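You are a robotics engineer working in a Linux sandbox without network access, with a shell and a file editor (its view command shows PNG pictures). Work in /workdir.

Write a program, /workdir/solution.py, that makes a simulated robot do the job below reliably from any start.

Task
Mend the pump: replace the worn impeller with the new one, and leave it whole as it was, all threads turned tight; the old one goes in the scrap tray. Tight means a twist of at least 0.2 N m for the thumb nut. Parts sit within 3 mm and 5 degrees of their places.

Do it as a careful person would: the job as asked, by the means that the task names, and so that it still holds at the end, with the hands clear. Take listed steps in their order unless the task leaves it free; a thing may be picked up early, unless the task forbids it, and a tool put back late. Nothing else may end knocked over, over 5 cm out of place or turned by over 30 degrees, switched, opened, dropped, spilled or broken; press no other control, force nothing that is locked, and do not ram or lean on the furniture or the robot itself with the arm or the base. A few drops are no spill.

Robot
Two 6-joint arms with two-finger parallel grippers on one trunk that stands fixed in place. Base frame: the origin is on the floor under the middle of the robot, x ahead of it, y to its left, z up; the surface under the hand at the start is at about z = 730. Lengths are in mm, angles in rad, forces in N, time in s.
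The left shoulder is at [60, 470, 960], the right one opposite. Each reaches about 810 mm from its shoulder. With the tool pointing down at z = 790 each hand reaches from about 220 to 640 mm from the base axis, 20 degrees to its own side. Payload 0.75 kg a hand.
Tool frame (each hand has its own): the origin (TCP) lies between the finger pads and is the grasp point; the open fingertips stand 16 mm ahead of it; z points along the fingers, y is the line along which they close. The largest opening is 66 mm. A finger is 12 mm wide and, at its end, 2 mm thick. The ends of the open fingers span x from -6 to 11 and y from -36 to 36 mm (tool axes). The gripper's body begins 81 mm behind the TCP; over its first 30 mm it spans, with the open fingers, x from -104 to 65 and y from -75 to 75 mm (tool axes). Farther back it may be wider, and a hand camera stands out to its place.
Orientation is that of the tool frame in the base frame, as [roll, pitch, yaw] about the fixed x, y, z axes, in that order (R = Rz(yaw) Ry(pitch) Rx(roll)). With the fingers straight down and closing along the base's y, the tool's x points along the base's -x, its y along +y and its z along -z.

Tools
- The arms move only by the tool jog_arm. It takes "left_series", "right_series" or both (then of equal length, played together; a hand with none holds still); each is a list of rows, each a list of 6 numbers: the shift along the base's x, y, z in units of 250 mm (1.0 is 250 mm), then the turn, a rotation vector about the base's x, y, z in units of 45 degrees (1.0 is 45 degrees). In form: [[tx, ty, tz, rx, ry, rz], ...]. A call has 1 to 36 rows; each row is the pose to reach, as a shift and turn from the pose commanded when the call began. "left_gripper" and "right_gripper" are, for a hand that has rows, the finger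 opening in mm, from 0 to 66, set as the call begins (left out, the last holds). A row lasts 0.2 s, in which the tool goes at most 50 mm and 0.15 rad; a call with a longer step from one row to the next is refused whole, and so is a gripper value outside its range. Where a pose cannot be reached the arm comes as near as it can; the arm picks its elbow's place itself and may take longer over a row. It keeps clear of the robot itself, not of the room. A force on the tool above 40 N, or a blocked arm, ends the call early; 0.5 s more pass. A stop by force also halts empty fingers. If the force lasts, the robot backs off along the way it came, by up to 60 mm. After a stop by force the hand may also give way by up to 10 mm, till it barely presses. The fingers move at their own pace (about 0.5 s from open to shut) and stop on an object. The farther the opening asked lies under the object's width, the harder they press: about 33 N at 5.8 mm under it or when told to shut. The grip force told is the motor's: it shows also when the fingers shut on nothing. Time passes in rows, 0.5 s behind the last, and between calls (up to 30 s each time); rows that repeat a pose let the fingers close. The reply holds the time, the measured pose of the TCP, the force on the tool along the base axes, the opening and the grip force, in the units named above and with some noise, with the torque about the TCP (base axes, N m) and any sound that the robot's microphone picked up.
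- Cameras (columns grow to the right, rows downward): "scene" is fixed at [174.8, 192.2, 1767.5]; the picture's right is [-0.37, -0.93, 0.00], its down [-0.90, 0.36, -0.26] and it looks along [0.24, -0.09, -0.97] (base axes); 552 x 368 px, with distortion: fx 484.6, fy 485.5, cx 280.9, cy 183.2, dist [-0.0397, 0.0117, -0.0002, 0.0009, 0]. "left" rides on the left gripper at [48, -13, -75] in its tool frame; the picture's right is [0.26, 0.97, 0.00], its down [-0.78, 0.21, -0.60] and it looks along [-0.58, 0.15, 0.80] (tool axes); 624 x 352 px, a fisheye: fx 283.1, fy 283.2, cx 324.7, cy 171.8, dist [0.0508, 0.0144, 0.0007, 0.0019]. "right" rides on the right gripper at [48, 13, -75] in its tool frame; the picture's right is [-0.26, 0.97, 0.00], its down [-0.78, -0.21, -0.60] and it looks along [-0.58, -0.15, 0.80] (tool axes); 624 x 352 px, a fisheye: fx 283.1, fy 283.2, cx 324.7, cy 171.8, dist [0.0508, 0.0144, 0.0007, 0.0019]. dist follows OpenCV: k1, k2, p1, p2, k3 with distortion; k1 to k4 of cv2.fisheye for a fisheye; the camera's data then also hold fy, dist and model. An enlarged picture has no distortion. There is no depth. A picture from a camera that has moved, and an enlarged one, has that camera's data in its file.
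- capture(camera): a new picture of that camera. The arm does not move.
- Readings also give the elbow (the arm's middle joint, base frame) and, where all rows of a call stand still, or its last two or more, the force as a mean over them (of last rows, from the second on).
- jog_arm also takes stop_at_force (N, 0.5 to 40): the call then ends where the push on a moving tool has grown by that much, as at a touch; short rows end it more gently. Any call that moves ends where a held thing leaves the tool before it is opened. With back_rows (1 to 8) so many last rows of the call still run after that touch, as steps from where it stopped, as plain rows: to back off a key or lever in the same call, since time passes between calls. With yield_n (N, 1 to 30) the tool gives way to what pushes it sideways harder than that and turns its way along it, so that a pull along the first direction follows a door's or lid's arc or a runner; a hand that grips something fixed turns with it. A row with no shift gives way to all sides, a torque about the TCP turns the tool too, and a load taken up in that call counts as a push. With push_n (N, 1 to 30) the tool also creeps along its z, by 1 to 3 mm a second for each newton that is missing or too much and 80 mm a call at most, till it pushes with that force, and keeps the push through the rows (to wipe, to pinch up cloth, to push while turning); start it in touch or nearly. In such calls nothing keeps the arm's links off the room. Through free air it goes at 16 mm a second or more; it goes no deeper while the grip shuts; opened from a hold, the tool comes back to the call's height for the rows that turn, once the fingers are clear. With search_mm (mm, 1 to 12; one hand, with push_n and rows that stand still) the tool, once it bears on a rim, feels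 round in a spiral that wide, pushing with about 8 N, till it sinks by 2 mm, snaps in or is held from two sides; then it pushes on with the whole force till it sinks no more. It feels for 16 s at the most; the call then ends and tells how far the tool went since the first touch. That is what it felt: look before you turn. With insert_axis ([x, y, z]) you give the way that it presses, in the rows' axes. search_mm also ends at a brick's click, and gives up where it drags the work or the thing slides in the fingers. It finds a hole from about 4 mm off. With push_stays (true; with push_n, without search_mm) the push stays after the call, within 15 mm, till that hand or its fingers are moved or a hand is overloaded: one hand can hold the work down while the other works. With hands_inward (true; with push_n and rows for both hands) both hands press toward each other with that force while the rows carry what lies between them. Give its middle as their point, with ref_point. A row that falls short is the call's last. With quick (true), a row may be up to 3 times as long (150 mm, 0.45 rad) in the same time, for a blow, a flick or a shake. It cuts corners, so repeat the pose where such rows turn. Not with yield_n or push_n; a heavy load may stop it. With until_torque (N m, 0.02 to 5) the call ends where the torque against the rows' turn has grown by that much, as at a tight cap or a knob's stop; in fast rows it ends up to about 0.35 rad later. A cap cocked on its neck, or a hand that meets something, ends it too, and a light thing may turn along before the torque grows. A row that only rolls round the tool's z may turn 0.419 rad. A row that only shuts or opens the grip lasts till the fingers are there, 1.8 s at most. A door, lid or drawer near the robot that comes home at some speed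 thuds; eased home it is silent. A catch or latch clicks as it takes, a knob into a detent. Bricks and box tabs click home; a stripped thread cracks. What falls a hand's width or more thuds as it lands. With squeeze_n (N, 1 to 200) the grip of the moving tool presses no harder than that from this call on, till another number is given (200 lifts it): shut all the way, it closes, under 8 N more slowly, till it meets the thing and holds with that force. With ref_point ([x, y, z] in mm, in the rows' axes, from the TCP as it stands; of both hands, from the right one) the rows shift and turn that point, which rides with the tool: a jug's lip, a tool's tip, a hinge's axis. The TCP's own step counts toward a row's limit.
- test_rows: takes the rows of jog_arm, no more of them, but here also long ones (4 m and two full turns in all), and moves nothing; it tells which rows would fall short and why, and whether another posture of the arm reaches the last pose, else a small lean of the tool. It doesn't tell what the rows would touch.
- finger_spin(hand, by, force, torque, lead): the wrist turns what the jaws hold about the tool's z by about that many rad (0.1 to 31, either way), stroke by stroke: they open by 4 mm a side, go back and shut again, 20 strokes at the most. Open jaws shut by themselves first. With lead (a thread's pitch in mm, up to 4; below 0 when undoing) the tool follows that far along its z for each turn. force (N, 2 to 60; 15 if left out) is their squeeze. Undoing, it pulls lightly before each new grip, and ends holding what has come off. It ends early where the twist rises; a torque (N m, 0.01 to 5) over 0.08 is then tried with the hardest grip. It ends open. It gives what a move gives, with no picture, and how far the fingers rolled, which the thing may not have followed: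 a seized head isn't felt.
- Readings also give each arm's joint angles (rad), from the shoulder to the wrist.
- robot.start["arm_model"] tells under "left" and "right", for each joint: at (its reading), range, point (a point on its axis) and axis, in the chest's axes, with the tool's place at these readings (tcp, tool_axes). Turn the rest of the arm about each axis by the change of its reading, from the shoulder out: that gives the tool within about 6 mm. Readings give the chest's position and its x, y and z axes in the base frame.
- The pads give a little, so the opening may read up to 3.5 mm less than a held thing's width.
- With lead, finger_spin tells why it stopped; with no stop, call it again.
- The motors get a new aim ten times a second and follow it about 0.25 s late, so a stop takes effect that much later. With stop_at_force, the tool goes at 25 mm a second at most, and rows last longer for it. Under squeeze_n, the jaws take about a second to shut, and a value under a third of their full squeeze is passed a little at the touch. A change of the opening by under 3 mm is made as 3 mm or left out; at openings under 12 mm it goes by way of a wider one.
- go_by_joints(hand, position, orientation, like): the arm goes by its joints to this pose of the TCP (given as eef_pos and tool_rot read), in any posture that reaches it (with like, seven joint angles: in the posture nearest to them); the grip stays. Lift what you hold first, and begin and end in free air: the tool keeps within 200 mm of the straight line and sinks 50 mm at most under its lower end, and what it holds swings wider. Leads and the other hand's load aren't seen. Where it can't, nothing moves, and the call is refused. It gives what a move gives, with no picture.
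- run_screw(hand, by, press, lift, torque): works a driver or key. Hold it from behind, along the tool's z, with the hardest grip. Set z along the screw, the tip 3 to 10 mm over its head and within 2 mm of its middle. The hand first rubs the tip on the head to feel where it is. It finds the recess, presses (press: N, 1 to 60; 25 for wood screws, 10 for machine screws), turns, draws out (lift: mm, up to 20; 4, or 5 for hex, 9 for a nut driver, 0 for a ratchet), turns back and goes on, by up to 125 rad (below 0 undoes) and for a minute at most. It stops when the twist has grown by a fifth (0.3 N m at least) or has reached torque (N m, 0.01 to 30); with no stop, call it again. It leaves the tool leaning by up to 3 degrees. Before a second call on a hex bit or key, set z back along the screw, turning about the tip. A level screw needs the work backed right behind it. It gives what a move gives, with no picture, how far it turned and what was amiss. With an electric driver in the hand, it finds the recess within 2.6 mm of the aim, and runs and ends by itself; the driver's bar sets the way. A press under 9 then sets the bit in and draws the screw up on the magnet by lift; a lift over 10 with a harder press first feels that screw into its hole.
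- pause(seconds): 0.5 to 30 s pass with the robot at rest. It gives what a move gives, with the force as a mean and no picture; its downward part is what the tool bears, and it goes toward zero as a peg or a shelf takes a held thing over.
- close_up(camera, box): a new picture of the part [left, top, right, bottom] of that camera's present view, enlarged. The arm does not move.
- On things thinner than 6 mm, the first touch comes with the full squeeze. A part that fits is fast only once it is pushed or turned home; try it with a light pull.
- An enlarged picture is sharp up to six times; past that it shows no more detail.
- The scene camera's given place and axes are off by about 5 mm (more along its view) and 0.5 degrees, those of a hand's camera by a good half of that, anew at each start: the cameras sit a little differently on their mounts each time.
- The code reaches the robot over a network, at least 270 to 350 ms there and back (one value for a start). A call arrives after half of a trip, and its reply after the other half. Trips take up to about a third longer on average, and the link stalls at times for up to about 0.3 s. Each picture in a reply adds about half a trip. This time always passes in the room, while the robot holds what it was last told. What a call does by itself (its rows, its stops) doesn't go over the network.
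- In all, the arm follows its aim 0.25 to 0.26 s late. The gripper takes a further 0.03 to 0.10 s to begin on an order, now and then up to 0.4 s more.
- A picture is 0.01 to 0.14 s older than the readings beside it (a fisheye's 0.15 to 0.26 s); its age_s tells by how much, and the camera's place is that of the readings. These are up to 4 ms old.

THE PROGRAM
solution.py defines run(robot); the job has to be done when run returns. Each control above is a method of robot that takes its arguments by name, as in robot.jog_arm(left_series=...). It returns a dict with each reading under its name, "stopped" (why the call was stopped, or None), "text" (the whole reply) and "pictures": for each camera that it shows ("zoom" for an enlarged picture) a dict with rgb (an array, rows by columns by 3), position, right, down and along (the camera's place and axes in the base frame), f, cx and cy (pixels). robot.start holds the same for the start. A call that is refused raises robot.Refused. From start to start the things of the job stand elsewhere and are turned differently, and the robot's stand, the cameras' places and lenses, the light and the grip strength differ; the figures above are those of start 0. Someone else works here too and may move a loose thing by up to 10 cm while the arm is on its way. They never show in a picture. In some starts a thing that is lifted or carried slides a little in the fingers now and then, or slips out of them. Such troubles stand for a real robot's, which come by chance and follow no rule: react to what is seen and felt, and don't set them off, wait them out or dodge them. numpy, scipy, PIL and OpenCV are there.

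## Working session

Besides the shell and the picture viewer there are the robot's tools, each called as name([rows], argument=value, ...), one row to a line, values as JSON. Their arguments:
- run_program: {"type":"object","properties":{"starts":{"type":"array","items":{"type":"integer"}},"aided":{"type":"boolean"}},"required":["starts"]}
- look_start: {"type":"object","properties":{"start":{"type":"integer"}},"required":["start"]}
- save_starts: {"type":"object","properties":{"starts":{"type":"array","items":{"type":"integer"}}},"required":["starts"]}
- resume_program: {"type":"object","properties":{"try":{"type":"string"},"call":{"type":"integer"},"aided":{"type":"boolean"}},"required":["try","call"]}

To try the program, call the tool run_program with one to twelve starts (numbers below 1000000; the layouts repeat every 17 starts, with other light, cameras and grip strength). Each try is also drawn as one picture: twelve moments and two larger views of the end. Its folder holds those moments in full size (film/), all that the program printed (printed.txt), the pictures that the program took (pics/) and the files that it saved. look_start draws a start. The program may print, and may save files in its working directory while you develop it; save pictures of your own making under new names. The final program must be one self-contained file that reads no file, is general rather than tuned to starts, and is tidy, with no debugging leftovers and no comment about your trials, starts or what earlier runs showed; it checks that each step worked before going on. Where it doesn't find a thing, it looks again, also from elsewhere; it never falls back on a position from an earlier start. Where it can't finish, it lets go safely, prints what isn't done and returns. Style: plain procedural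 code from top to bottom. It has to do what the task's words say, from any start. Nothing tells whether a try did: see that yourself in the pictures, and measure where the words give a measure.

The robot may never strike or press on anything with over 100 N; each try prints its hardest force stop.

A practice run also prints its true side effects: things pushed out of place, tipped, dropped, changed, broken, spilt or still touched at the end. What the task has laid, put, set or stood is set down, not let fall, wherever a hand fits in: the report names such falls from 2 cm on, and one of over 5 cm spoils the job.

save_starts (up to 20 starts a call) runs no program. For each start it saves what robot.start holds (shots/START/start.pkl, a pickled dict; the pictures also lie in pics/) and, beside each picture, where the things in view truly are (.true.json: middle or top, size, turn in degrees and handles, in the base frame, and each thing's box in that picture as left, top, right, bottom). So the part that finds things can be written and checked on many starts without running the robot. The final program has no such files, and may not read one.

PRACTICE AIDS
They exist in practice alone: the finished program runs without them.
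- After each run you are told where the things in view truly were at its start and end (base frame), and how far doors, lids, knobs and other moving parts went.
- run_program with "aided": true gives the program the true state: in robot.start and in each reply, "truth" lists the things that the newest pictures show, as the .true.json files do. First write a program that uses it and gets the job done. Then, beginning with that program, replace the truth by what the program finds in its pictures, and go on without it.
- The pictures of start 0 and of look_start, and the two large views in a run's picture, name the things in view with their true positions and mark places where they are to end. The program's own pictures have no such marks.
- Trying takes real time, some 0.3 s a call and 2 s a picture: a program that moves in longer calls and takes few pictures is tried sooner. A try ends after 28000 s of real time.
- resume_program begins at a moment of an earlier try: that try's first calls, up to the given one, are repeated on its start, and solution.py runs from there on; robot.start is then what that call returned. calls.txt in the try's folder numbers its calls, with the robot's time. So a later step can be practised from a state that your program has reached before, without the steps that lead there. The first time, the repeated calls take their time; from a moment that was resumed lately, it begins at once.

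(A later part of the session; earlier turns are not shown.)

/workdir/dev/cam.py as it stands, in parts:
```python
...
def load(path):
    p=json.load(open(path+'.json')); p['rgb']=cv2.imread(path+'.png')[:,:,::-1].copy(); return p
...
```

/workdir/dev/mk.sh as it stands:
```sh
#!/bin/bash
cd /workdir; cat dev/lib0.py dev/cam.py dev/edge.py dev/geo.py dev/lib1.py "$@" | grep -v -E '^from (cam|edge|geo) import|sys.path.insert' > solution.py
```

```bash
cd /workdir && cat src/p7*.py src/p8*.py
```

```text
# ---------------------------------------------------------------- taking and putting

PINCH_AHEAD = 11.0
HOVER = 42.0
HAND_BODY = [box((-104, 65), (-75, 75), (-300, -81)), box((25, 78), (-38, 38), (-300, -62))]
HANDOVER = (-130, -100)
ENOUGH_ROOM = 5.0


def pinch_pose(point, heading, lean):
    """The tool's pose at which the ends of the fingers are on either side of the point."""
    return hand_pose(point, heading, lean) @ make_pose(-PINCH_AHEAD * UP)


def lean_for(arm, pose, heavy=False):
    """The lean with which the hand works easily on a part at the pose."""
    hand = hand_pose(pose[:3, 3] + 38 * UP, 0)
    return max(needed_lean(arm, hand, EASY_REACH), heavy * min(needed_lean(arm, hand, EASY_LADEN_REACH), 0.45))


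def better_arm(bench, thing):
    return min((bench.left, bench.right), key=lambda arm: lean_for(arm, thing.pose))


def obstacles(bench, part):
    """Points on all the other things, and on the slope of the leaflet that stands behind the board."""
    leaflet = [(165 + 0.35 * z, y, z) for y in range(-260, 261, 40) for z in range(0, 261, 20)]
    return np.vstack([carried(bench.pump.pose, leaflet), *map(top_points, others(bench, part))])


def clearance(pose, part, points):
    """How far the hand at this pose, opened for the part, stays from the points."""
    local = carried(inverse(pose), points)
    return min((local @ solid.planes[:, :3].T + solid.planes[:, 3]).max(1).min()
               for solid in HAND_BODY + make_fingers(part.width + 14).solids)


def best_turn(arm, part, pose):
    """The hand's best heading, counted from outward. Gripped in line with its ears, a part cannot swing on them."""
    return has_ears(part) * wrapped(2 * (heading_of(pose) - bearing(arm, pose[:3, 3]))) / 2


def grip_pose(arm, bench, part, pose, lean):
    """How to hold the part when it has this pose: square to it, within reach and with room for the hand."""
    point = carried(pose, (part.pinch + 6 * abs(lean)) * UP)
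    outward, wish = bearing(arm, point), best_turn(arm, part, pose)
    if part.seated:
        return pinch_pose(point, outward + wish, lean)
    points, reach = obstacles(bench, part), EASY_LADEN_REACH if part.heavy else EASY_REACH

    def merit(turn):
        grip = pinch_pose(point, outward + turn, lean)
        return (min(clearance(grip, part, points), 15) - 3 * abs(turn - wish)
                - 200 * needed_lean(arm, grip, reach + 3) - 100 * abs(grip[:3, 1] @ pose[:3, 2]))

    return pinch_pose(point, outward + max([wish, *np.arange(-2.2, 2.21, 0.2)], key=merit), lean)


def room_to_grip(arm, bench, part, lean):
    """The room that the hand has when it grips the part with this lean, as far as it matters."""
    if part.seated:
        return ENOUGH_ROOM
    return min(clearance(grip_pose(arm, bench, part, part.pose, lean), part, obstacles(bench, part)), ENOUGH_ROOM)


def travel(arm, bench, goal, opening=None):
    """Moves up, over and down to the goal, high enough to clear the pump where the way leads near it."""
    here = tool_pose(arm)
    line = np.linspace(here[:2, 3], goal[:2, 3], 20)
    if length(line[-1] - line[0]) > 12:
        height = max(here[2, 3], goal[2, 3], BOARD_TOP + 72)
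        if length(line - bench.pump.pose[:2, 3]).min() < 215:
            height = max(height, TRAVEL_HEIGHT)
        if height > here[2, 3] + 8:
            move(arm, raised(here, height - here[2, 3]), 25)
        if height > goal[2, 3] + 8:
            move(arm, raised(goal, height - goal[2, 3]), opening=opening)
    move(arm, goal, opening=opening)


def confirm(arm, bench, thing):
    if not sight(arm, bench, thing):
        bench.missing = thing
        raise RuntimeError("the %s is not where it was" % thing.name)


def approach(arm, bench, thing, goal_of, height):
    """Brings the hand to height over a goal that goes with the thing, and gives that goal as seen from there."""
    for _ in range(4):
        goal = goal_of()
        travel(arm, bench, raised(goal, height), None if arm.held else 66)
        confirm(arm, bench, thing)
        goal, before = goal_of(), goal
        if length((goal - before)[:3, 3]) < 8:
            return goal
    raise RuntimeError("the %s could not be approached" % thing.name)


def check_grasp(arm, bench):
    """Measures how the held part lies between the fingers, where it may have slid."""
    part = arm.held
    view = look_closely(arm, part)
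    result = best_fit(view, bench, part, [part.pose], IN_HAND)
    pinch = tool_pose(arm) @ make_pose(PINCH_AHEAD * UP)
    poses = [raised(part.pose, -drop) for drop in (0, 4, 8)]
    poses += [nudged(pinch, np.r_[0, 0, 0, swing * pinch[:3, 1]]) @ inverse(pinch) @ part.pose
              for swing in (0.13, -0.13, 0.26, -0.26)]
    slid = best_fit(view, bench, part, poses, SLID, max(result.share - 0.03, 0.6))
    turned = tilt_of(inverse(result.pose) @ slid.pose) > 0.04
    if slid.share > result.share + (-0.03 if turned else 0.1):
        result = slid
    if is_found(part, result):
        arm.grasp, part.pose = inverse(tool_pose(arm)) @ result.pose, result.pose


def release(arm, opening):
    """Opens the fingers and draws them up clear of the part."""
    arm.held = None
    set_fingers(arm, opening)
    here = tool_pose(arm)
    move(arm, raised(here, 12), 6, free=False)
    move(arm, raised(here, HOVER), 20, 66)


def is_near_seat(bench, part):
    return length((part.pose - bench.pump.pose @ part.seat)[:3, 3]) < 8 and tilt_of(part.pose) < 0.06


def pick(arm, bench, part, destination):
    """Grips the part in a way that suits its destination too, and lifts it clear of what it is on."""
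    def grip():
        lean = max(lean_for(arm, pose, part.heavy) for pose in (part.pose, destination))
        if room_to_grip(arm, bench, part, lean) < ENOUGH_ROOM:
            lean = max((lean, 0.2, -0.2, 0.4, -0.4), key=lambda lean: room_to_grip(arm, bench, part, lean))
        return grip_pose(arm, bench, part, part.pose, lean)

    goal = approach(arm, bench, part, grip, HOVER)
    opening = min(part.width + 13, 66)
    move(arm, raised(goal, 16), 20, opening)
    move(arm, goal, 6)
    if tool_pose(arm)[2, 3] > goal[2, 3] + 7:
        raise RuntimeError("something is in the way of the hand")
    settle(arm, goal)
    set_fingers(arm, 0)
    if not holds(arm, part):
        release(arm, opening)
        raise RuntimeError("the fingers missed the %s" % part.name)
    here, on_seat, on_pump = tool_pose(arm), is_near_seat(bench, part), part.pose[2, 3] > BOARD_TOP + 50
    rise = 15 + on_pump * max(BOARD_TOP + part.entry - part.pose[2, 3], 0)
    arm.held, arm.grasp, part.seated = part, inverse(here) @ part.pose, False
    arm.grasp[1, 3] = 0
    move(arm, raised(here, rise), 5, free=False)
    if on_pump and tool_pose(arm)[2, 3] < here[2, 3] + 4:
        move(arm, here, 5, free=False)
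        part.seated = on_seat
        release(arm, opening)
        raise RuntimeError("the %s did not come off" % part.name)


def set_down(arm, bench, position):
    """Lowers the held part till it rests at the position, lets it go and sees that it is there."""
    part = arm.held
    check_grasp(arm, bench)
    goal = putting_pose(arm, bench, position)
    move(arm, raised(goal, 27), 20)
    for height in (16, 7):
        move(arm, raised(goal, height), 4, free=False)
        if tool_pose(arm)[2, 3] > goal[2, 3] + height + 6.5:
            raise RuntimeError("something is in the way of the %s" % part.name)
    for depth in (2, 4, 6, 9, 12):
        move(arm, raised(goal, -depth), 4, free=False)
        if tool_pose(arm)[2, 3] > goal[2, 3] - depth + 1.5:
            break
    part.pose = upright([*part.pose[:2, 3], position[2]], heading_of(part.pose))
    release(arm, min(part.width + 13, 66))
    confirm(arm, bench, part)


def putting_pose(arm, bench, position):
    """The tool's pose at which the held part stands at the position."""
    part = arm.held
    if has_ears(part):
        return squared_pose(arm, upright(position, heading_of(bench.pump.pose)))
    hand = grip_pose(arm, bench, part, upright(position), np.arcsin(-arm.grasp[0, 2]))
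    return upright(position, heading_of(hand @ arm.grasp)) @ inverse(arm.grasp)


def squared_pose(arm, pose):
    """The tool's pose at which the held part has this pose or its like, half a turn round, if that suits the wrist."""
    outward = circle(1, 1, bearing(arm, pose[:3, 3]))[0]
    return min((pose @ upright([0, 0, 0], turn) @ inverse(arm.grasp) for turn in (0, np.pi)),
               key=lambda tool: tool[:2, 0] @ outward)


def free_spot(bench, part, wish, arms):
    """A place on the board, near the wished one in the pump's frame, that is clear and in reach of the arms."""
    grid = np.mgrid[-175 + part.radius:min(136 - part.radius, 76):5, -310:311:5].reshape(2, -1).T
    spots = np.c_[carried(bench.pump.pose, grid @ np.eye(2, 3))[:, :2], np.full(len(grid), BOARD_TOP)]
    foot = top_points(altered(part, pose=upright([0, 0, 0], heading_of(bench.pump.pose))))
    foot = foot[ConvexHull(foot[:, :2]).vertices, :2]
    room = cKDTree(obstacles(bench, part)[:, :2]).query(spots[:, None, :2] + foot)[0].min(1)
    cost = length(grid - wish) + 20 * (np.maximum(30 - room, 0) + np.maximum(145 - length(grid * [1, 0.81]), 0))
    for other in others(bench, part):
        cost += 1000 * (length(spots - other.pose[:3, 3]) < other.radius)
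    for arm in arms:
        cost += 10 * np.maximum(length((spots - arm.points[1] - arm.shift)[:, :2]) - EASY_REACH + 15, 0)
    return spots[cost.argmin()]


def park(arm, bench, part, wish, arms):
    """Takes the part and stands it on a free place of the board that these arms reach."""
    take_over(bench, arm)
    position = free_spot(bench, part, wish, arms)
    if not arm.held:
        pick(arm, bench, part, upright(position))
    travel(arm, bench, raised(putting_pose(arm, bench, position), 30))
    set_down(arm, bench, position)


def make_handy(arm, bench, part):
    """Sees that the part stands upright where this arm, with an empty hand, takes it easily."""
    holder = bench.arm if bench.arm.held else None
    if (holder or lean_for(arm, part.pose) > 0.05 or tilt_of(part.pose) > 0.06
            or room_to_grip(arm, bench, part, 0) < ENOUGH_ROOM):
        helper = holder or (bench.left if part.seated else better_arm(bench, part))
        wish = HANDOVER if helper is not arm else carried(inverse(bench.pump.pose), part.pose[:3, 3])[:2]
        park(helper, bench, part, wish, [helper, arm])
    take_over(bench, arm)


# ---------------------------------------------------------------- fitting parts

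def seating_pose(arm, bench):
    """The tool's pose at which the held part is on its seat."""
    part = arm.held
    seat = bench.pump.pose @ part.seat
    if has_ears(part):
        return squared_pose(arm, seat)
    hand = hand_pose(seat[:3, 3], bearing(arm, seat[:3, 3]), np.arcsin(-arm.grasp[0, 2]))
    return upright(seat[:3, 3], heading_of(hand @ arm.grasp)) @ inverse(arm.grasp)


def feel_for_hole(arm, goal, radius):
    """Slides the held part, which bears on a rim, once round the goal and back to it, twisting it to and fro."""
    twists = 0.005 * radius * has_ears(arm.held) * np.sin(1.1 * np.arange(12))
    changes = np.c_[circle(radius, 12, 4 * radius), np.zeros((12, 3)), twists]
    follow(arm, [joints_for(arm, nudged(goal, change), arm.joints) for change in [*changes, changes[0], np.zeros(6)]])


def work_down(arm, goal, slack, widest):
    """Lowers the held part to the goal; while it stays more than slack above that, feels round ever wider."""
    move(arm, goal, 2, free=False)
    radius = 1.0
    while tool_pose(arm)[2, 3] > goal[2, 3] + slack:
        if radius > widest:
            raise RuntimeError("the %s did not go on" % arm.held.name)
        feel_for_hole(arm, goal, radius)
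        radius += 0.5


def insert(arm, bench):
    """Lowers the held part over its shaft or studs down to its seat."""
    part = arm.held
    depth = part.entry - part.seat[2, 3]
    approach(arm, bench, bench.pump, lambda: seating_pose(arm, bench), depth + 14)
    check_grasp(arm, bench)
    goal = seating_pose(arm, bench)
    move(arm, raised(goal, depth + 3), 3)
    settle(arm, raised(goal, depth + 3), 0.35)
    work_down(arm, raised(goal, depth - 5), 2.5, 4)
    goal = nudged(goal, difference(tool_pose(arm), goal) * [1, 1, 0, 0, 0, 1])
    for height in (*np.arange(depth - 14, 2, -10), -2.5):
        work_down(arm, raised(goal, height), 5.3, 1)
    return goal


def press_home(arm, goal):
    """Pushes the held part harder and harder till it is heard to snap in."""
    for depth in range(4, 19, 2):
        if "snap" not in arm.heard:
            move(arm, raised(goal, -depth), 2, free=False)
    move(arm, goal, 3, free=False)
    if "snap" not in arm.heard:
        raise RuntimeError("the %s did not snap in" % arm.held.name)


def is_on_seat(arm, bench, part):
    """Looks whether the part is where it belongs on the pump."""
    confirm(arm, bench, part)
    result = best_fit(look_closely(arm, part), bench, part, [part.pose], (0.7, 0.7, 4, 0.02, 0.02, 0.02))
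    return is_found(part, result) and length((result.pose - part.pose)[:3, 3]) < 2.5


# ---------------------------------------------------------------- thumb nuts

NUT_OPEN, NUT_LIGHT = 32, 22
SNUG_TWIST, TIGHT_TWIST = 0.08, 0.33
LONG_STROKE, SHORT_STROKE = 2.85, 0.8


def reach_nut(arm, bench, nut):
    """Puts the open fingers round the nut. Gives the pose at which they cover its rim when it is down."""
    def grip():
        point = carried(bench.pump.pose, [*nut.seat[:2, 3], NUT_TIGHT + 11.5])
        return pinch_pose(point, bearing(arm, point), lean_for(arm, make_pose(point - 16 * UP)))

    goal = approach(arm, bench, nut, grip, HOVER)
    move(arm, raised(goal, 22), 20, NUT_OPEN)
    centre(arm, raised(goal, 0.6 * (nut.seat[2, 3] - NUT_TIGHT)))
    return goal


def centre(arm, goal):
    """Brings the hand exactly to the goal, and leaves it with an aim at which it stays while the wrist rolls."""
    move(arm, goal, 6)
    settle(arm, goal)
    arm.trim[2:] = 0
    anchor(arm)


def wind_up(arm, goal, start, turns):
    """Rolls the open fingers to a stroke's start, and keeps them at the rim of a nut that is so many turns up."""
    roll(arm, start, NUT_OPEN)
    here, wanted = tool_pose(arm), goal[:3, 3] + 0.6 * np.clip(turns, 0, NUT_FREE - NUT_TIGHT) * UP
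    if length(here[:3, 3] - wanted) > 3.5:
        centre(arm, make_pose(wanted, here[:3, :3]))


def leave_nut(arm, bench, nut, goal, height):
    """Takes the fingers off the nut, whose foot is now at this height."""
    nut.seat[2, 3] = height
    put_pump(bench, bench.pump.pose)
    roll(arm, joints_for(arm, goal)[5], NUT_OPEN)
    move(arm, raised(goal, 22), 8, free=False)
    move(arm, raised(goal, HOVER), 20, 66)


def undo(arm, bench, nut):
    """Turns the nut back to the end of its thread, or a turn more. The last strokes are short, not to lever it off."""
    goal, turns = reach_nut(arm, bench, nut), nut.seat[2, 3] - NUT_TIGHT
    for stroke in [LONG_STROKE] * (0 if turns else 6) + [SHORT_STROKE] * 4:
        wind_up(arm, goal, -stroke, turns)
        roll(arm, stroke, NUT_LIGHT if turns else 0)
        turns += stroke / np.pi
    leave_nut(arm, bench, nut, goal, NUT_FREE)


def pull_tight(arm, goal):
    """Turns the snug nut on in small steps with the hardest grip. Tells whether the twist was reached."""
    wind_up(arm, goal, 0.5, 0)
    set_fingers(arm, 0)
    twists = [0.0]
    for _ in range(16):
        roll(arm, arm.aim[5] - (0.06 if twists[-1] < TIGHT_TWIST else 0.01))
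        twists.append(-arm.torque @ tool_pose(arm)[:3, 2])
        if min(twists[-2:]) > TIGHT_TWIST:
            return True
    return False


def tighten(arm, bench, nut):
    """Starts the nut on its thread with short strokes, runs it down with long ones, and pulls it tight."""
    goal, turns = reach_nut(arm, bench, nut), NUT_FREE - NUT_TIGHT
    for _ in range(4):
        wind_up(arm, goal, SHORT_STROKE, turns)
        roll(arm, -SHORT_STROKE, NUT_LIGHT, 0.18)
    for stroke in range(10):
        wind_up(arm, goal, LONG_STROKE, turns - 1 - stroke)
        set_fingers(arm, NUT_LIGHT)
        if arm.squeeze < 2.5:
            break
        if roll(arm, -LONG_STROKE, step=0.18, until_torque=SNUG_TWIST) and pull_tight(arm, goal):
            leave_nut(arm, bench, nut, goal, NUT_TIGHT)
            return
    leave_nut(arm, bench, nut, goal, NUT_FREE)
    nut.seated = False
    raise RuntimeError("the %s did not take its thread" % nut.name)


# ---------------------------------------------------------------- the steps of the job

def survey(bench):
    """Finds the things of the job and calibrates the left arm, which does the fine work."""
    for arm in (bench.right, bench.left):
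        anchor(arm)
        rest(arm)
    for thing in (bench.pump, bench.tray, bench.new):
        if thing.pose is None:
            search(bench, thing)
    take_over(bench, bench.left)


def take_off(bench, part, wish):
    """Takes a part off the pump and stands it on the board."""
    if bench.left.held or part.pose[2, 3] > BOARD_TOP + 20:
        park(bench.left, bench, part, wish, [bench.left])


def take_off_nut(bench, nut, wish):
    if not bench.left.held and is_near_seat(bench, nut):
        nut.seated = True
        undo(bench.left, bench, nut)
    take_off(bench, nut, wish)


def scrap(bench):
    """Lays the worn impeller in the middle of the tray."""
    tray, worn = bench.tray, bench.worn
    arm = better_arm(bench, tray)

    def over_tray():
        return hand_pose(tray.pose[:3, 3], bearing(arm, tray.pose[:3, 3]))

    def in_tray(back=0.0):
        pose = putting_pose(arm, bench, carried(tray.pose, 4 * UP))
        return nudged(pose, [*back * pose[:2, 0], 0, 0, 0, 0])

    make_handy(arm, bench, worn)
    approach(arm, bench, tray, over_tray, 150)
    pick(arm, bench, worn, tray.pose)
    approach(arm, bench, tray, lambda: in_tray(20), 65)
    move(arm, raised(in_tray(), 50))
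    set_down(arm, bench, carried(tray.pose, 4 * UP))
    approach(arm, bench, tray, over_tray, 130)
    place = carried(inverse(tray.pose), worn.pose[:3, 3])
    if length(place[:2]) > 25 or place[2] > 9 or tilt_of(worn.pose) > 0.06:
        raise RuntimeError("the worn impeller is not well in the tray")


def install(bench, part):
    """Takes a part from the board and puts it on its seat."""
    arm = bench.left

    def over_seat():
        seat = bench.pump.pose @ part.seat
        heading = bearing(arm, seat[:3, 3]) + best_turn(arm, part, seat)
        return pinch_pose(carried(seat, part.pinch * UP), heading, lean_for(arm, seat, part.heavy))

    if not part.seated:
        make_handy(arm, bench, part)
        if part.radius > 30:
            approach(arm, bench, bench.pump, over_seat, 65)
        pick(arm, bench, part, bench.pump.pose @ part.seat)
        arm.heard = ""
        goal = insert(arm, bench)
        if part is bench.cap:
            press_home(arm, goal)
        part.seated = True
        release(arm, min(part.width + 9, 66))
        put_pump(bench, bench.pump.pose)
    else:
        travel(arm, bench, raised(over_seat(), HOVER), 66)
    if not is_on_seat(arm, bench, part):
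        part.seated = False
        raise RuntimeError("the %s is not on its seat" % part.name)


def fasten(bench, nut):
    """Puts a thumb nut on its stud and turns it tight."""
    if not nut.seated:
        install(bench, nut)
    tighten(bench.left, bench, nut)
    if not is_on_seat(bench.left, bench, nut):
        raise RuntimeError("the %s is tight but not down" % nut.name)


def recover(bench):
    """Frees the hand after a mishap, and looks for what has fallen or was moved."""
    arm = bench.arm
    if arm.held and not holds(arm, arm.held):
        bench.missing, arm.held = arm.held, None
        bench.missing.pose = upright([*bench.missing.pose[:2, 3], BOARD_TOP], heading_of(bench.missing.pose))
    if not arm.held:
        set_fingers(arm, np.clip(arm.width + 8, NUT_OPEN, 66))
    if tool_pose(arm)[2, 3] < TRAVEL_HEIGHT - 20:
        move(arm, raised(tool_pose(arm), 20), 5, free=False)
    lift(arm)
    missing, bench.missing = bench.missing, None
    if missing:
        search(bench, missing)


def attempt(bench, step, *arguments):
    """Does a step, and after a mishap does it again. Tells whether it got done."""
    for mishaps in range(8):
        try:
            if mishaps:
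                recover(bench)
            step(bench, *arguments)
            return True
        except (RuntimeError, bench.robot.Refused) as trouble:
            print("Trouble: %s." % trouble)
    return False


def withdraw(bench):
    """Puts down what is still held and takes both hands away."""
    arm = bench.arm
    if arm.held:
        park(arm, bench, arm.held, HANDOVER, [arm])
    rest(arm)


def run(robot):
    bench = make_bench(robot)
    right_nut, left_nut = bench.nuts
    steps = [("find the pump, the tray and the new impeller", survey),
             ("take off the right thumb nut", take_off_nut, right_nut, (-70, 180)),
             ("take off the left thumb nut", take_off_nut, left_nut, (0, 180)),
             ("take off the strainer", take_off, bench.strainer, (-80, 305)),
             ("take off the cover", take_off, bench.cover, (50, 305)),
             ("pull off the hub cap", take_off, bench.cap, (70, 180)),
             ("lay the worn impeller in the scrap tray", scrap),
             ("fit the new impeller", install, bench.new),
             ("press on the hub cap", install, bench.cap),
             ("fit the cover", install, bench.cover),
             ("fit the strainer", install, bench.strainer),
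             ("tighten the right thumb nut", fasten, right_nut),
             ("tighten the left thumb nut", fasten, left_nut)]
    while steps and attempt(bench, *steps[0][1:]):
        steps.pop(0)
    bench.missing = None
    if not attempt(bench, withdraw):
        print("The hands could not be taken clear.")
    print("Not done: %s." % "; ".join(step[0] for step in steps) if steps else "The pump is mended.")
```

```bash
cd /workdir && cat runs/042_start1006/printed.txt; ls runs/042_start1006; wc -l runs/042_start1006/calls.txt; ls runs/042_start1006/pics | tail -100 | tr '\n' ' '; cat dev2/full.py; cat dev2/mk.sh; ls dev2
```

```text
Trouble: the right thumb nut slipped out of the fingers.
Trouble: the right thumb nut is not on its seat.
Trouble: the right thumb nut is not on its seat.
Trouble: the right thumb nut is not where it was.
Trouble: the right thumb nut is not where it was.
Trouble: the right thumb nut is not where it was.
Trouble: something is in the way of the hand.
Trouble: the right thumb nut is not where it was.
Trouble: the right thumb nut is not where it was.
Not done: tighten the right thumb nut; tighten the left thumb nut.
calls.txt
film
film.png
pics
printed.txt
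solution.py
542 runs/042_start1006/calls.txt
406_left.json 406_left.png 408_left.json 408_left.png 411_left.json 411_left.png 422_left.json 422_left.png 423_left.json 423_left.png 436_left.json 436_left.png 437_left.json 437_left.png 440_zoom.json 440_zoom.png 453_zoom.json 453_zoom.png 463_zoom.json 463_zoom.png 465_zoom.json 465_zoom.png 476_left.json 476_left.png 477_zoom.json 477_zoom.png 485_left.json 485_left.png 486_zoom.json 486_zoom.png 489_zoom.json 489_zoom.png 497_zoom.json 497_zoom.png 506_zoom.json 506_zoom.png 508_zoom.json 508_zoom.png 518_left.json 518_left.png 519_zoom.json 519_zoom.png 531_left.json 531_left.png 532_zoom.json 532_zoom.png 535_zoom.json 535_zoom.png 538_left.json 538_left.png 539_zoom.json 539_zoom.png 540_zoom.json 540_zoom.png 541_zoom.json 541_zoom.png 542_zoom.json 542_zoom.png 543_zoom.json 543_zoom.png 544_zoom.json 544_zoom.png 546_left.json 546_left.png 547_zoom.json 547_zoom.png 550_zoom.json 550_zoom.png 555_left.json 555_left.png 556_zoom.json 556_zoom.png 558_left.json 558_left.png 559_zoom.json 559_zoom.png 563_zoom.json 563_zoom.png 568_left.json 568_left.png 569_zoom.json 569_zoom.png 571_left.json 571_left.png 572_zoom.json 572_zoom.png 575_zoom.json 575_zoom.png 582_zoom.json 582_zoom.png 588_left.json 588_left.png 589_zoom.json 589_zoom.png 591_left.json 591_left.png 592_zoom.json 592_zoom.png 595_zoom.json 595_zoom.png 
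run = dev_main(run)
#!/bin/bash
cd /workdir; cat src/p*.py dev2/wrap.py "$@" > solution.py; python3 -c "import ast;ast.parse(open('/workdir/solution.py').read())"
aims.py
full.py
h1.py
hs.py
ins.py
lags.npy
lags.py
lay.py
lg.sh
marg.py
mk.sh
mont.py
nutz.py
off.py
ov.py
pic.py
sag.py
sag2.py
slips.py
studs.py
sub.py
sum.py
t1.py
t10.py
t11.py
t12.py
t13.py
t14.py
t15.py
t2.py
t3.py
t4.py
t5.py
t6.py
t7.py
t8.py
t9.py
tune.py
wrap.py
x1.py
x10.py
x11.py
x12.py
x13.py
x14.py
x15.py
x16.py
x17.py
x2.py
x3.py
x4.py
x5.py
x6.py
x7.py
x8.py
x9.py
```

```bash
cd /workdir && sed -n 385,520p runs/042_start1006/calls.txt | cut -c1-200
```

```text
385 869.4 s jog_arm
386 869.7 s capture
387 870.4 s capture
388 874.9 s jog_arm
389 877.6 s jog_arm
390 877.9 s close_up
391 880.8 s jog_arm
392 882.6 s jog_arm
393 884.1 s jog_arm
394 885.6 s jog_arm
395 887.1 s jog_arm
396 888.5 s jog_arm
397 890.3 s jog_arm
398 892.3 s jog_arm
399 895.2 s jog_arm
400 898.9 s jog_arm
401 901.4 s jog_arm
402 901.7 s close_up
403 904.3 s jog_arm
404 906.2 s jog_arm
405 908.1 s jog_arm
406 909.8 s jog_arm
407 911.5 s jog_arm
408 912.9 s jog_arm
409 914.6 s jog_arm
410 916.5 s jog_arm
411 918.8 s jog_arm
412 919.2 s close_up
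413 920.9 s jog_arm
414 921.2 s close_up
415 923.6 s jog_arm
416 925.5 s jog_arm
417 927.0 s jog_arm
418 928.5 s jog_arm
419 930.1 s jog_arm
420 932.2 s jog_arm
421 935.1 s jog_arm
422 939.7 s jog_arm
423 941.3 s jog_arm
424 941.7 s capture
425 942.4 s close_up
426 944.6 s jog_arm
427 946.0 s jog_arm
428 948.5 s jog_arm
429 950.2 s jog_arm
430 952.5 s jog_arm
431 954.4 s jog_arm
432 956.9 s jog_arm
433 957.2 s capture
434 958.0 s close_up
435 959.7 s jog_arm
436 962.6 s jog_arm
437 963.0 s close_up
438 967.2 s jog_arm
439 969.1 s jog_arm
440 970.8 s jog_arm
441 973.5 s jog_arm
442 975.7 s jog_arm
443 979.6 s jog_arm
444 982.1 s jog_arm
445 982.5 s close_up
446 986.4 s jog_arm
447 988.5 s jog_arm
448 990.6 s jog_arm
449 992.8 s jog_arm
450 994.5 s jog_arm
451 997.0 s jog_arm
452 1000.5 s jog_arm
453 1000.8 s close_up
454 1004.9 s jog_arm
455 1005.3 s close_up
456 1007.6 s jog_arm
457 1009.4 s jog_arm
458 1010.9 s jog_arm
459 1012.4 s jog_arm
460 1014.1 s jog_arm
461 1016.2 s jog_arm
462 1019.9 s jog_arm
463 1022.9 s jog_arm
464 1025.2 s jog_arm
465 1025.6 s capture
466 1026.3 s close_up
467 1028.4 s jog_arm
468 1029.9 s jog_arm
469 1031.3 s jog_arm
470 1032.8 s jog_arm
471 1034.3 s jog_arm
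472 1036.6 s jog_arm
473 1038.7 s jog_arm
474 1040.3 s jog_arm
475 1042.5 s jog_arm
476 1045.0 s jog_arm
477 1045.4 s capture
478 1046.1 s close_up
479 1047.7 s jog_arm
480 1050.7 s jog_arm
481 1051.0 s close_up
482 1052.9 s jog_arm
483 1058.0 s jog_arm
484 1058.4 s capture
485 1059.8 s close_up
486 1060.5 s close_up
487 1061.2 s close_up
488 1062.2 s close_up
489 1062.9 s close_up
490 1063.9 s close_up
491 1068.3 s jog_arm
492 1068.8 s capture
493 1070.1 s close_up
494 1073.4 s jog_arm
495 1076.3 s jog_arm
496 1076.6 s close_up
497 1078.5 s jog_arm
498 1081.2 s jog_arm
499 1084.4 s jog_arm
500 1088.9 s jog_arm
501 1089.3 s capture
502 1090.7 s close_up
503 1095.8 s jog_arm
504 1096.1 s capture
505 1097.6 s close_up
506 1100.9 s jog_arm
507 1103.8 s jog_arm
508 1104.1 s close_up
509 1105.9 s jog_arm
510 1108.7 s jog_arm
511 1112.0 s jog_arm
512 1116.5 s jog_arm
513 1116.9 s capture
514 1118.6 s close_up
515 1123.8 s jog_arm
516 1124.1 s capture
517 1125.8 s close_up
518 1129.3 s jog_arm
519 1132.3 s jog_arm
520 1132.6 s close_up
```

```bash
cd /workdir && cat dev2/pic.py; cat dev2/wrap.py; python3 - <<'E'
from PIL import Image, ImageDraw
import glob
names = ['440_zoom','453_zoom','463_zoom','465_zoom','476_left','477_zoom','485_left','486_zoom','489_zoom','497_zoom','506_zoom','508_zoom','518_left','519_zoom','531_left','532_zoom','535_zoom','538_left','539_zoom','546_left']
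W,H=400,260
im=Image.new('RGB',(W*4,H*5))
for i,n in enumerate(names):
    p=Image.open('runs/042_start1006/pics/%s.png'%n).convert('RGB'); p.thumbnail((W,H))
    ImageDraw.Draw(p).text((3,3),n,fill=(255,0,0))
    im.paste(p,(W*(i%4),H*(i//4)))
im.save('v.png')
E
```

```text
exec(open('/workdir/dev2/off.py').read())
# pic.py run:n,n ... -> raw pictures by call number
ims=[]
for a in sys.argv[1:]:
    run,ks=a.split(':'); run='runs/'+run; records(run); P=_runs[run][0]
    for k in ks.split(','):
        p=P[int(k)]; im=cv2.imread(p['file']); s=min(624/im.shape[1],368/im.shape[0]); im=cv2.resize(im,None,fx=s,fy=s,interpolation=cv2.INTER_AREA)
        cv2.putText(im,'%s %s'%(run[5:],k),(3,14),cv2.FONT_HERSHEY_SIMPLEX,.45,(0,255,255),1); ims.append(im)
grid(ims,2 if len(ims)<5 else 3)


# ================================================================ DEV ONLY
import pickle, time, traceback, os, copy
np.set_printoptions(precision=2, suppress=True, linewidth=170)
LOG, FITS = [], []
DEV = Record(n=0, t=0, fits=0, draw=False, last=None, bench=None)
D6 = np.array([1, 1, 1, 57.3, 57.3, 57.3])


class Proxy:
    def __init__(s, robot):
        s.r = robot; s.start = robot.start; s.Refused = robot.Refused
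        s.note('start', {}, robot.start)
    def note(s, name, kw, r):
        DEV.t = r.get('t', DEV.t); DEV.last = r
        d = {k: v for k, v in r.items() if k not in ('pictures',)}
        d['pictures'] = {c: {k: v for k, v in p.items() if k != 'rgb'} for c, p in r.get('pictures', {}).items()}
        for p in r.get('pictures', {}).values(): p['n'] = DEV.n
        LOG.append(dict(n=DEV.n, name=name, kw=kw, r=d))
        if r.get('stopped'): say('STOP', r['stopped'])
        for line in r.get('text', '').split('\n'):
            if name != 'start' and any(w in line for w in ('sound', 'reach', 'heard', 'slip', 'slid', 'left the')): say('TEXT', line)
    def __getattr__(s, name):
        if name.startswith('__'): raise AttributeError(name)
        f = getattr(s.r, name)
        def g(**kw):
            r = f(**kw); DEV.n += 1; s.note(name, kw, r); return r
        return g


def say(*a):
    with open('dev.txt', 'a') as f: print('[%d %.0fs]' % (DEV.n, DEV.t), *a, file=f)


def tr(name):
    name = name.split()[-1] if 'impeller' not in name else name
    return [(*t['centre'], t['yaw'], t['tilt']) for t in DEV.last.get('truth', []) if 'centre' in t and t['name'].endswith(name)]


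def p6(T):
    return '(%.1f %.1f %.1f | h %.1f tilt %.1f %.1f)' % (*T[:3, 3], np.degrees(heading_of(T) if T[2, 2] > 0 else np.arctan2(-T[1, 0], -T[0, 0])), *np.degrees(T[:2, 2]))


_make_view = make_view
def make_view(picture, *a, **k):
    v = _make_view(picture, *a, **k); v.n = picture.get('n', 0); return v


_fit = fit
def fit(view, thing, others, spread, reach=12, find_edges=visible_edges):
    r = _fit(view, thing, others, spread, reach, find_edges); DEV.fits += 1
    name = getattr(thing, 'name', 'fingers')
    say('  fit', DEV.fits, name, 'share %.2f n %d' % (r.share, r.count), p6(r.pose), 'moved', difference(r.pose, thing.pose) * D6, tr(name) or '')
    b = DEV.bench
    if b is not None and name != 'fingers':
        FITS.append(dict(k=DEV.fits, n=view.n, name=name, pose=thing.pose.copy(), spread=spread, reach=reach, view=view.pose.copy(), result=r, truth=tr(name),
                         fingers=[(f.pose.copy()) for f in view.hiding if f.name == 'fingers'], widths=(b.left.width, b.right.width), held=[a.held and a.held.name for a in (b.left, b.right)],
                         state={t.name: (None if t.pose is None else t.pose.copy(), t.seated, (np.eye(4) if t.seat is None else t.seat.copy())) for t in [b.pump, b.tray, *b.parts]}))
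    return r


def _st(arm): return 'F %s T %s w %.1f %.0f' % (arm.force, arm.torque, arm.width, arm.squeeze)
_move, _settle, _roll, _feel, _setf, _cal, _mb = move, settle, roll, feel_for_hole, set_fingers, calibrate, make_bench
def make_bench(robot):
    DEV.bench = _mb(robot); return DEV.bench
def move(arm, goal, *a, **k):
    r = _move(arm, goal, *a, **k)
    say('    move', arm.side, p6(goal), 'off', -difference(goal, tool_pose(arm)) * D6, _st(arm))
    return r
def settle(arm, goal, *a, **k):
    n = DEV.n; r = _settle(arm, goal, *a, **k)
    say('    settle', DEV.n - n, 'off', -difference(goal, tool_pose(arm)) * D6, 'trim', arm.trim * 1e3)
    return r
def roll(arm, end, opening=None, *a, **k):
    r = _roll(arm, end, opening, *a, **k); say('    roll %.3f at %.3f' % (end, arm.joints[5]), opening, tool_pose(arm)[:3, 3] - DEV.bench.pump.pose[:3, 3], _st(arm)); return r
def feel_for_hole(arm, goal, *a):
    r = _feel(arm, goal, *a); say('    FEEL', a, 'off', -difference(goal, tool_pose(arm)) * D6, _st(arm)); return r
def set_fingers(arm, opening, *a):
    r = _setf(arm, opening, *a); say('    fingers', opening, _st(arm)); return r
def calibrate(arm, bench):
    _cal(arm, bench); say('calib', arm.side, np.degrees(arm.offsets), arm.shift, difference(arm.mount, arm.given_mount) * D6)


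def _traced(name):
    f = globals()[name]
    def g(*a, **k):
        say(name.upper(), *[getattr(x, 'name', None) or x.side for x in a if hasattr(x, 'name') or hasattr(x, 'side')])
        try: return f(*a, **k)
        except RuntimeError as e:
            if not hasattr(e, 'told'): say('TROUBLE in', name, e); e.told = 1
            raise
    globals()[name] = g
for _n in ('pick', 'park', 'scrap', 'insert', 'install', 'undo', 'tighten', 'search', 'set_down', 'check_grasp', 'spot_from_afar', 'spot_from_hand', 'recover', 'is_on_seat', 'press_home', 'pull_tight', 'fasten', 'take_off', 'take_off_nut', 'survey', 'withdraw'):
    if _n in globals(): _traced(_n)


def checkpoint(tag, bench):
    keep = bench.robot
    for a in (bench, bench.left, bench.right): a.robot = None
    pickle.dump((DEV.n, bench), open('state_%s.pkl' % tag, 'wb'))
    for a in (bench, bench.left, bench.right): a.robot = keep
    say('CHECKPOINT', tag, 'call', DEV.n)


_attempt = attempt
def attempt(bench, step, *a):
    DEV.step = getattr(DEV, 'step', -1) + 1
    checkpoint('%02d' % DEV.step, bench)
    return _attempt(bench, step, *a)


def restore(path, robot):
    DEV.n, bench = pickle.load(open(path, 'rb'))
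    for a in (bench, bench.left, bench.right): a.robot = robot
    DEV.bench = bench
    return bench


def dev_main(main):
    def run(robot):
        try: main(Proxy(robot))
        except Exception:
            say(traceback.format_exc()); print(traceback.format_exc()[-400:])
        finally: pickle.dump(LOG, open('log.pkl', 'wb')); pickle.dump(FITS, open('fits.pkl', 'wb'))
    return run
```

View /workdir/v.png

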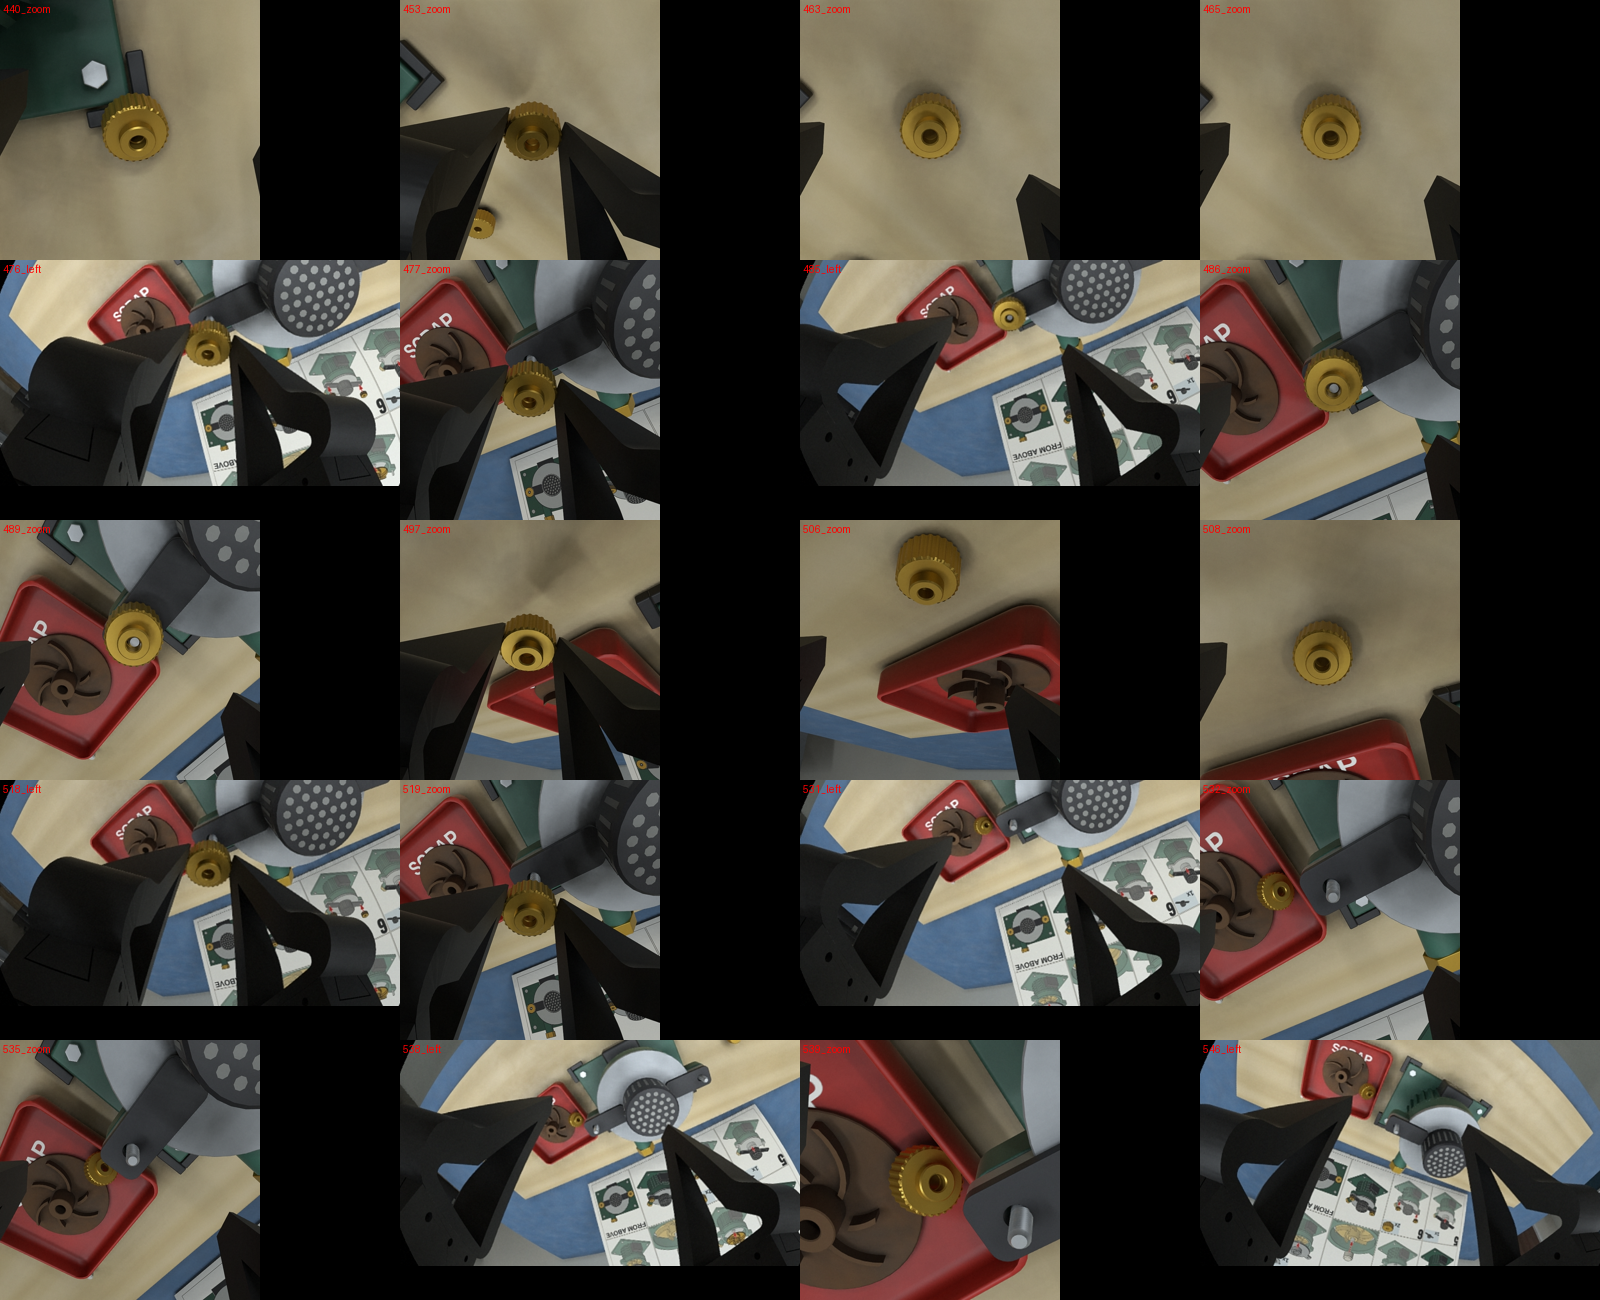

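```bash
cd /workdir && cat dev2/slips.py | head -40; python3 dev2/slips.py 2>&1 | tail -60; ls runs | wc -l; grep -l "slipped" runs/*/printed.txt | wc -l
```

```text
import pickle,glob,sys,numpy as np,os,re
for run in sorted(sum([glob.glob('/workdir/runs/%s*'%a) for a in sys.argv[1:]],[])):
    if not os.path.exists(run+'/log.pkl'): continue
    try: L=pickle.load(open(run+'/log.pkl','rb'))
    except Exception: continue
    txt=open(run+'/dev.txt').read() if os.path.exists(run+'/dev.txt') else ''
    for i,l in enumerate(L):
        s=l['r'].get('stopped') or ''
        if 'left the tool' in s:
            side='left' if 'left hand' in s else 'right'
            k=i-1
            while side+'_eef_pos' not in L[k]['r']: k-=1
            g=i-1
            while g>0 and not (L[g]['kw'].get(side+'_gripper')==0): g-=1
            m=re.search(r'\[(%d|%d) \d+s\] TROUBLE in (\w+) the (.*?) slipped'%(l['n'],l['n']+1),txt)
            name=m.group(3) if m else '?'
            after=None
            for q in L[i+1:]:
                t=[t for t in q['r'].get('truth') or [] if 'centre' in t and t['name'].endswith(name.split()[-1] if 'impeller' not in name else name)]
                if t and q['r']['pictures']: after=[(*map(int,x['centre']),x['tilt']) for x in t]; break
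            print(os.path.basename(run),name,m and m.group(2),'t since grip %.1f'%(l['r']['t']-L[g]['r']['t']),'grip',np.round(L[g]['r'][side+'_eef_pos']),'at',np.round(l['r'][side+'_eef_pos']),after)
124
15
```

```bash
cd /workdir && cat dev2/off.py; cat dev2/x17.py; cat dev2/sub.py; python3 - <<'E'
import pickle
s=pickle.load(open('shots/0/start.pkl','rb'))
print(s['arm_model']['left'])
E
```

```text
# offline helpers: load pictures of a run as views
import glob,pickle,json,os,sys
exec(''.join(open(f).read() for f in sorted(glob.glob('/workdir/src/p*.py'))))
np.set_printoptions(precision=2,suppress=True,linewidth=170)
def load_run(run):
    L=pickle.load(open(run+'/log.pkl','rb'))
    files=sorted(glob.glob(run+'/pics/*.png'),key=lambda f:int(os.path.basename(f).split('_')[0]))
    files=[f for f in files if not os.path.basename(f).startswith('000')]
    P=[l for l in L[1:] if l['r']['pictures']]
    assert len(P)==len(files),(len(P),len(files))
    out={}; w={}
    for l in L:
        for s in('left','right'):
            if s+'_grip_width' in l['r']: w[s]=l['r'][s+'_grip_width']
        l['w']=dict(w)
    for l,f in zip(P,files):
        p=dict(list(l['r']['pictures'].values())[0]); p['file']=f; p['w']=l['w']; p['n']=l['n']; p['camera']=l['kw']['camera']; p['truth']=l['r'].get('truth')
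        out[int(os.path.basename(f).split('_')[0])]=p
    return out
def rgb(p):
    p=dict(p); p['rgb']=cv2.imread(p['file'])[:,:,::-1].copy(); return p
def arm_view(arm,p):
    p=rgb(p); arm.width=p['w'][arm.side]
    tool=make_pose(-arm.camera_shift)@given_pose(p)@inverse(arm.given_mount)
    arm.joints=joints_for(arm,tool)
    return hand_view(arm,p)
def rectify(view,centre,half,px=8,tick=5):
    s=np.arange(-half*px,half*px+1)/px
    g=np.stack([*np.meshgrid(-s,-s)[::-1],np.zeros((len(s),)*2)],-1)+centre
    im=np.clip(255*(np.clip(sample(view.image,project(view,g)),0,255)/255)**0.7,0,255).astype(np.uint8)[:,:,::-1].copy()
    for k in range(-(half//tick)*tick,half+1,tick):
        c=int((k+half)*px); m=int(half*px)
        cv2.line(im,(c,m-4),(c,m+4),(0,0,255) if k%(2*tick)==0 else (255,0,0),1); cv2.line(im,(m-4,c),(m+4,c),(0,0,255) if k%(2*tick)==0 else (255,0,0),1)
    return im
def circ(view,centre,r0,dr=1.2):
    """fit a level circle at centre height: returns centre shift and radius"""
    c=np.array(centre,float); r=r0
    for it in range(3):
        d=np.c_[circle(1,120),np.zeros(120)]; o=np.arange(-dr,dr+1e-6,dr/30)
        pts=c+d[:,None]*(r+o)[None,:,None]
        uv=project(view,pts); pr=sample(view.image,uv); s=length(pr[:,2:]-pr[:,:-2]); k=s.argmax(1); e=o[1:-1][k]; w=np.minimum(s.max(1),np.percentile(s.max(1),60))*in_picture(view,uv[:,30])*(k>0)*(k<len(o)-3)
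        w=w*np.isinf(cast(view.hiding,view.pose[:3,3],unit(pts[:,30]-view.pose[:3,3]))[0])
        A=np.c_[d[:,:2],np.ones(120)]; x=np.zeros(3)
        for sc in (1,.5,.25,.12,.12):
            ww=w/(1+((e-A@x)/sc)**2)**2; x=np.linalg.solve(A.T@(A*ww[:,None])+1e-6*np.eye(3),A.T@(ww*e))
        c[:2]+=x[:2]; r+=x[2]
    return np.r_[c[:2]-np.array(centre)[:2],r,np.mean((np.abs(e-A@x)<.15)&(w>0))]
def grid(ims,cols,out='/workdir/v.png'):
    H=max(i.shape[0] for i in ims); W=max(i.shape[1] for i in ims)
    o=np.zeros((H*((len(ims)+cols-1)//cols),W*cols,3),np.uint8)
    for k,i in enumerate(ims): o[k//cols*H:k//cols*H+i.shape[0],k%cols*W:k%cols*W+i.shape[1]]=i
    cv2.imwrite(out,o)
class _R:
    start=pickle.load(open('/workdir/shots/0/start.pkl','rb'))
_runs={}
def records(run):
    if run not in _runs: _runs[run]=({p['n']:p for p in load_run(run).values()},pickle.load(open(run+'/fits.pkl','rb')))
    return _runs[run][1]
def rebuild(run,f):
    records(run); p=rgb(_runs[run][0][f['n']]); b=make_bench(_R)
    for t in [b.pump,b.tray,*b.parts]:
        t.pose,t.seated,seat=f['state'][t.name]
        if hasattr(t,'seat'): t.seat=seat
    b.ground=make_ground(b.pump.pose); hid=[]
    for T in f['fingers']:
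        g=make_fingers(f['widths'][p['camera']=='right']); g.pose=T; hid.append(g)
    v=make_view(p,f['view'],hid); v.camera=p['camera']; v.file=p['file']
    t=assembly(b) if f['name']=='pump' else [t for t in [b.tray,*b.parts] if t.name==f['name']][0]
    return v,b,Record(**{**vars(t),'pose':f['pose']})
def overlay(view,thing,oth,k=None,crop=True,label=''):
    k=k or (2 if view.grain==1 else 1)
    im=cv2.resize((255*(np.clip(view.image,0,255)/255)**.75).astype(np.uint8),None,fx=k,fy=k,interpolation=cv2.INTER_CUBIC)
    e=visible_edges(view,thing,oth)
    if len(e.points):
        uv=project(view,carried(thing.pose,e.points)); tg,w=match_edges(view,uv,e,2)
        for u,t,n,ww in zip(uv,tg,e.normals,w):
            good=ww>0 and abs((t-u)@n)<view.grain
            cv2.circle(im,tuple(np.round(((u+.5)*k-.5)*16).astype(int).tolist()),24,(0,255,0) if good else (255,0,0),-1,cv2.LINE_AA,4)
        if crop:
            lo=np.maximum(uv.min(0)*k-30,0).astype(int); hi=(uv.max(0)*k+30).astype(int); im=im[lo[1]:hi[1],lo[0]:hi[0]]
            s=460/max(im.shape[:2]); im=cv2.resize(im,None,fx=s,fy=s,interpolation=cv2.INTER_AREA if s<1 else cv2.INTER_CUBIC)
    im=im[:,:,::-1].copy(); cv2.putText(im,label,(3,14),cv2.FONT_HERSHEY_SIMPLEX,.45,(0,255,255),1); return im
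def refit(run,f,draw=False,spread=None):
    v,b,t=rebuild(run,f); oth=[b.ground,*others(b,t)]
    r=best_fit(v,b,t,[t.pose],spread or f['spread'])
    r.moved=difference(r.pose,t.pose)*[1,1,1,57.3,57.3,57.3] if hasattr(r,'pose') else np.zeros(6)
    if draw: r.im=overlay(v,Record(**{**vars(t),'pose':getattr(r,'pose',t.pose)}),oth,label='%s #%d %.2f n%d'%(run[5:],f['k'],r.share,r.count))
    return r

def experiment(robot):
    bench = restore(STATE, robot)
    arm = bench.left; nut = bench.nuts[0]
    take_readings(arm, robot.start)
    goal = reach_nut(arm, bench, nut)
    for off in [(0, 0, 0), (0, 0, -3), (0, 0, -6), (0, 2, 3), (0, 2, 0)]:
        roll(arm, 0.0, NUT_OPEN)
        g = make_pose(goal[:3, 3] + off, tool_pose(arm)[:3, :3])
        centre(arm, g)
        print('off', off, 'at', (tool_pose(arm)[:3, 3] - bench.pump.pose[:3, 3]).round(1))
        p0 = tool_pose(arm)[:3, 3]; out = []
        for a in np.arange(-0.25, -2.9, -0.25):
            roll(arm, a)
            d = tool_pose(arm)[:3, 3] - p0
            out.append('%.0f:%.0f,%.0f,%.0f/%.2f' % (np.degrees(np.arctan2(*tool_pose(arm)[1::-1, 1])), *d, arm.torque @ tool_pose(arm)[:3, 2]))
            if length(d) > 5:
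                robot.close_up(camera='left', box=[200, 40, 450, 240]); break
        print(' '.join(out))
STATE='/workdir/runs/043_start1010/state_01.pkl'
run = dev_main(experiment)
def sub(f,a,b,n=1):
    f='/workdir/src/'+[x for x in __import__('os').listdir('/workdir/src') if x.startswith(f)][0]
    s=open(f).read(); assert s.count(a)>=1,(f,a)
    if n==1: assert s.count(a)==1,(f,a,s.count(a))
    open(f,'w').write(s.replace(a,b))
{'at': [0.31817, -0.1227, 0.0, 1.53013, 0.0007, 1.74481, 0.31556], 'range': [[-3.05433, 3.05433], [-1.81514, 1.22173], [0.0, 0.0], [0.03491, 3.10669], [-3.05433, 3.05433], [-1.8326, 2.19911], [-3.05433, 3.05433]], 'point': [[60.0, 470.0, -48.0], [60.0, 470.0, 0.0], [60.0, 470.0, 0.0], [81.2, 463.0, 305.0], [268.7, 401.3, 337.6], [362.4, 370.4, 353.9], [361.3, 370.7, 249.1]], 'axis': [[0.0, 0.0, -1.0], [0.3128, 0.9498, 0.0], [0.0, 0.0, 0.0], [0.3128, 0.9498, 0.0], [-0.9372, 0.3086, -0.1628], [0.3129, 0.9498, -0.0006], [0.0102, -0.0027, 0.9999]], 'slides': [False, False, False, False, False, False, False], 'tcp': [360.4, 371.0, 154.1], 'tool_axes': [[-1.0, 0.0019, 0.0094], [0.002, 1.0, 0.0027], [-0.0094, 0.0027, -1.0]]}
```

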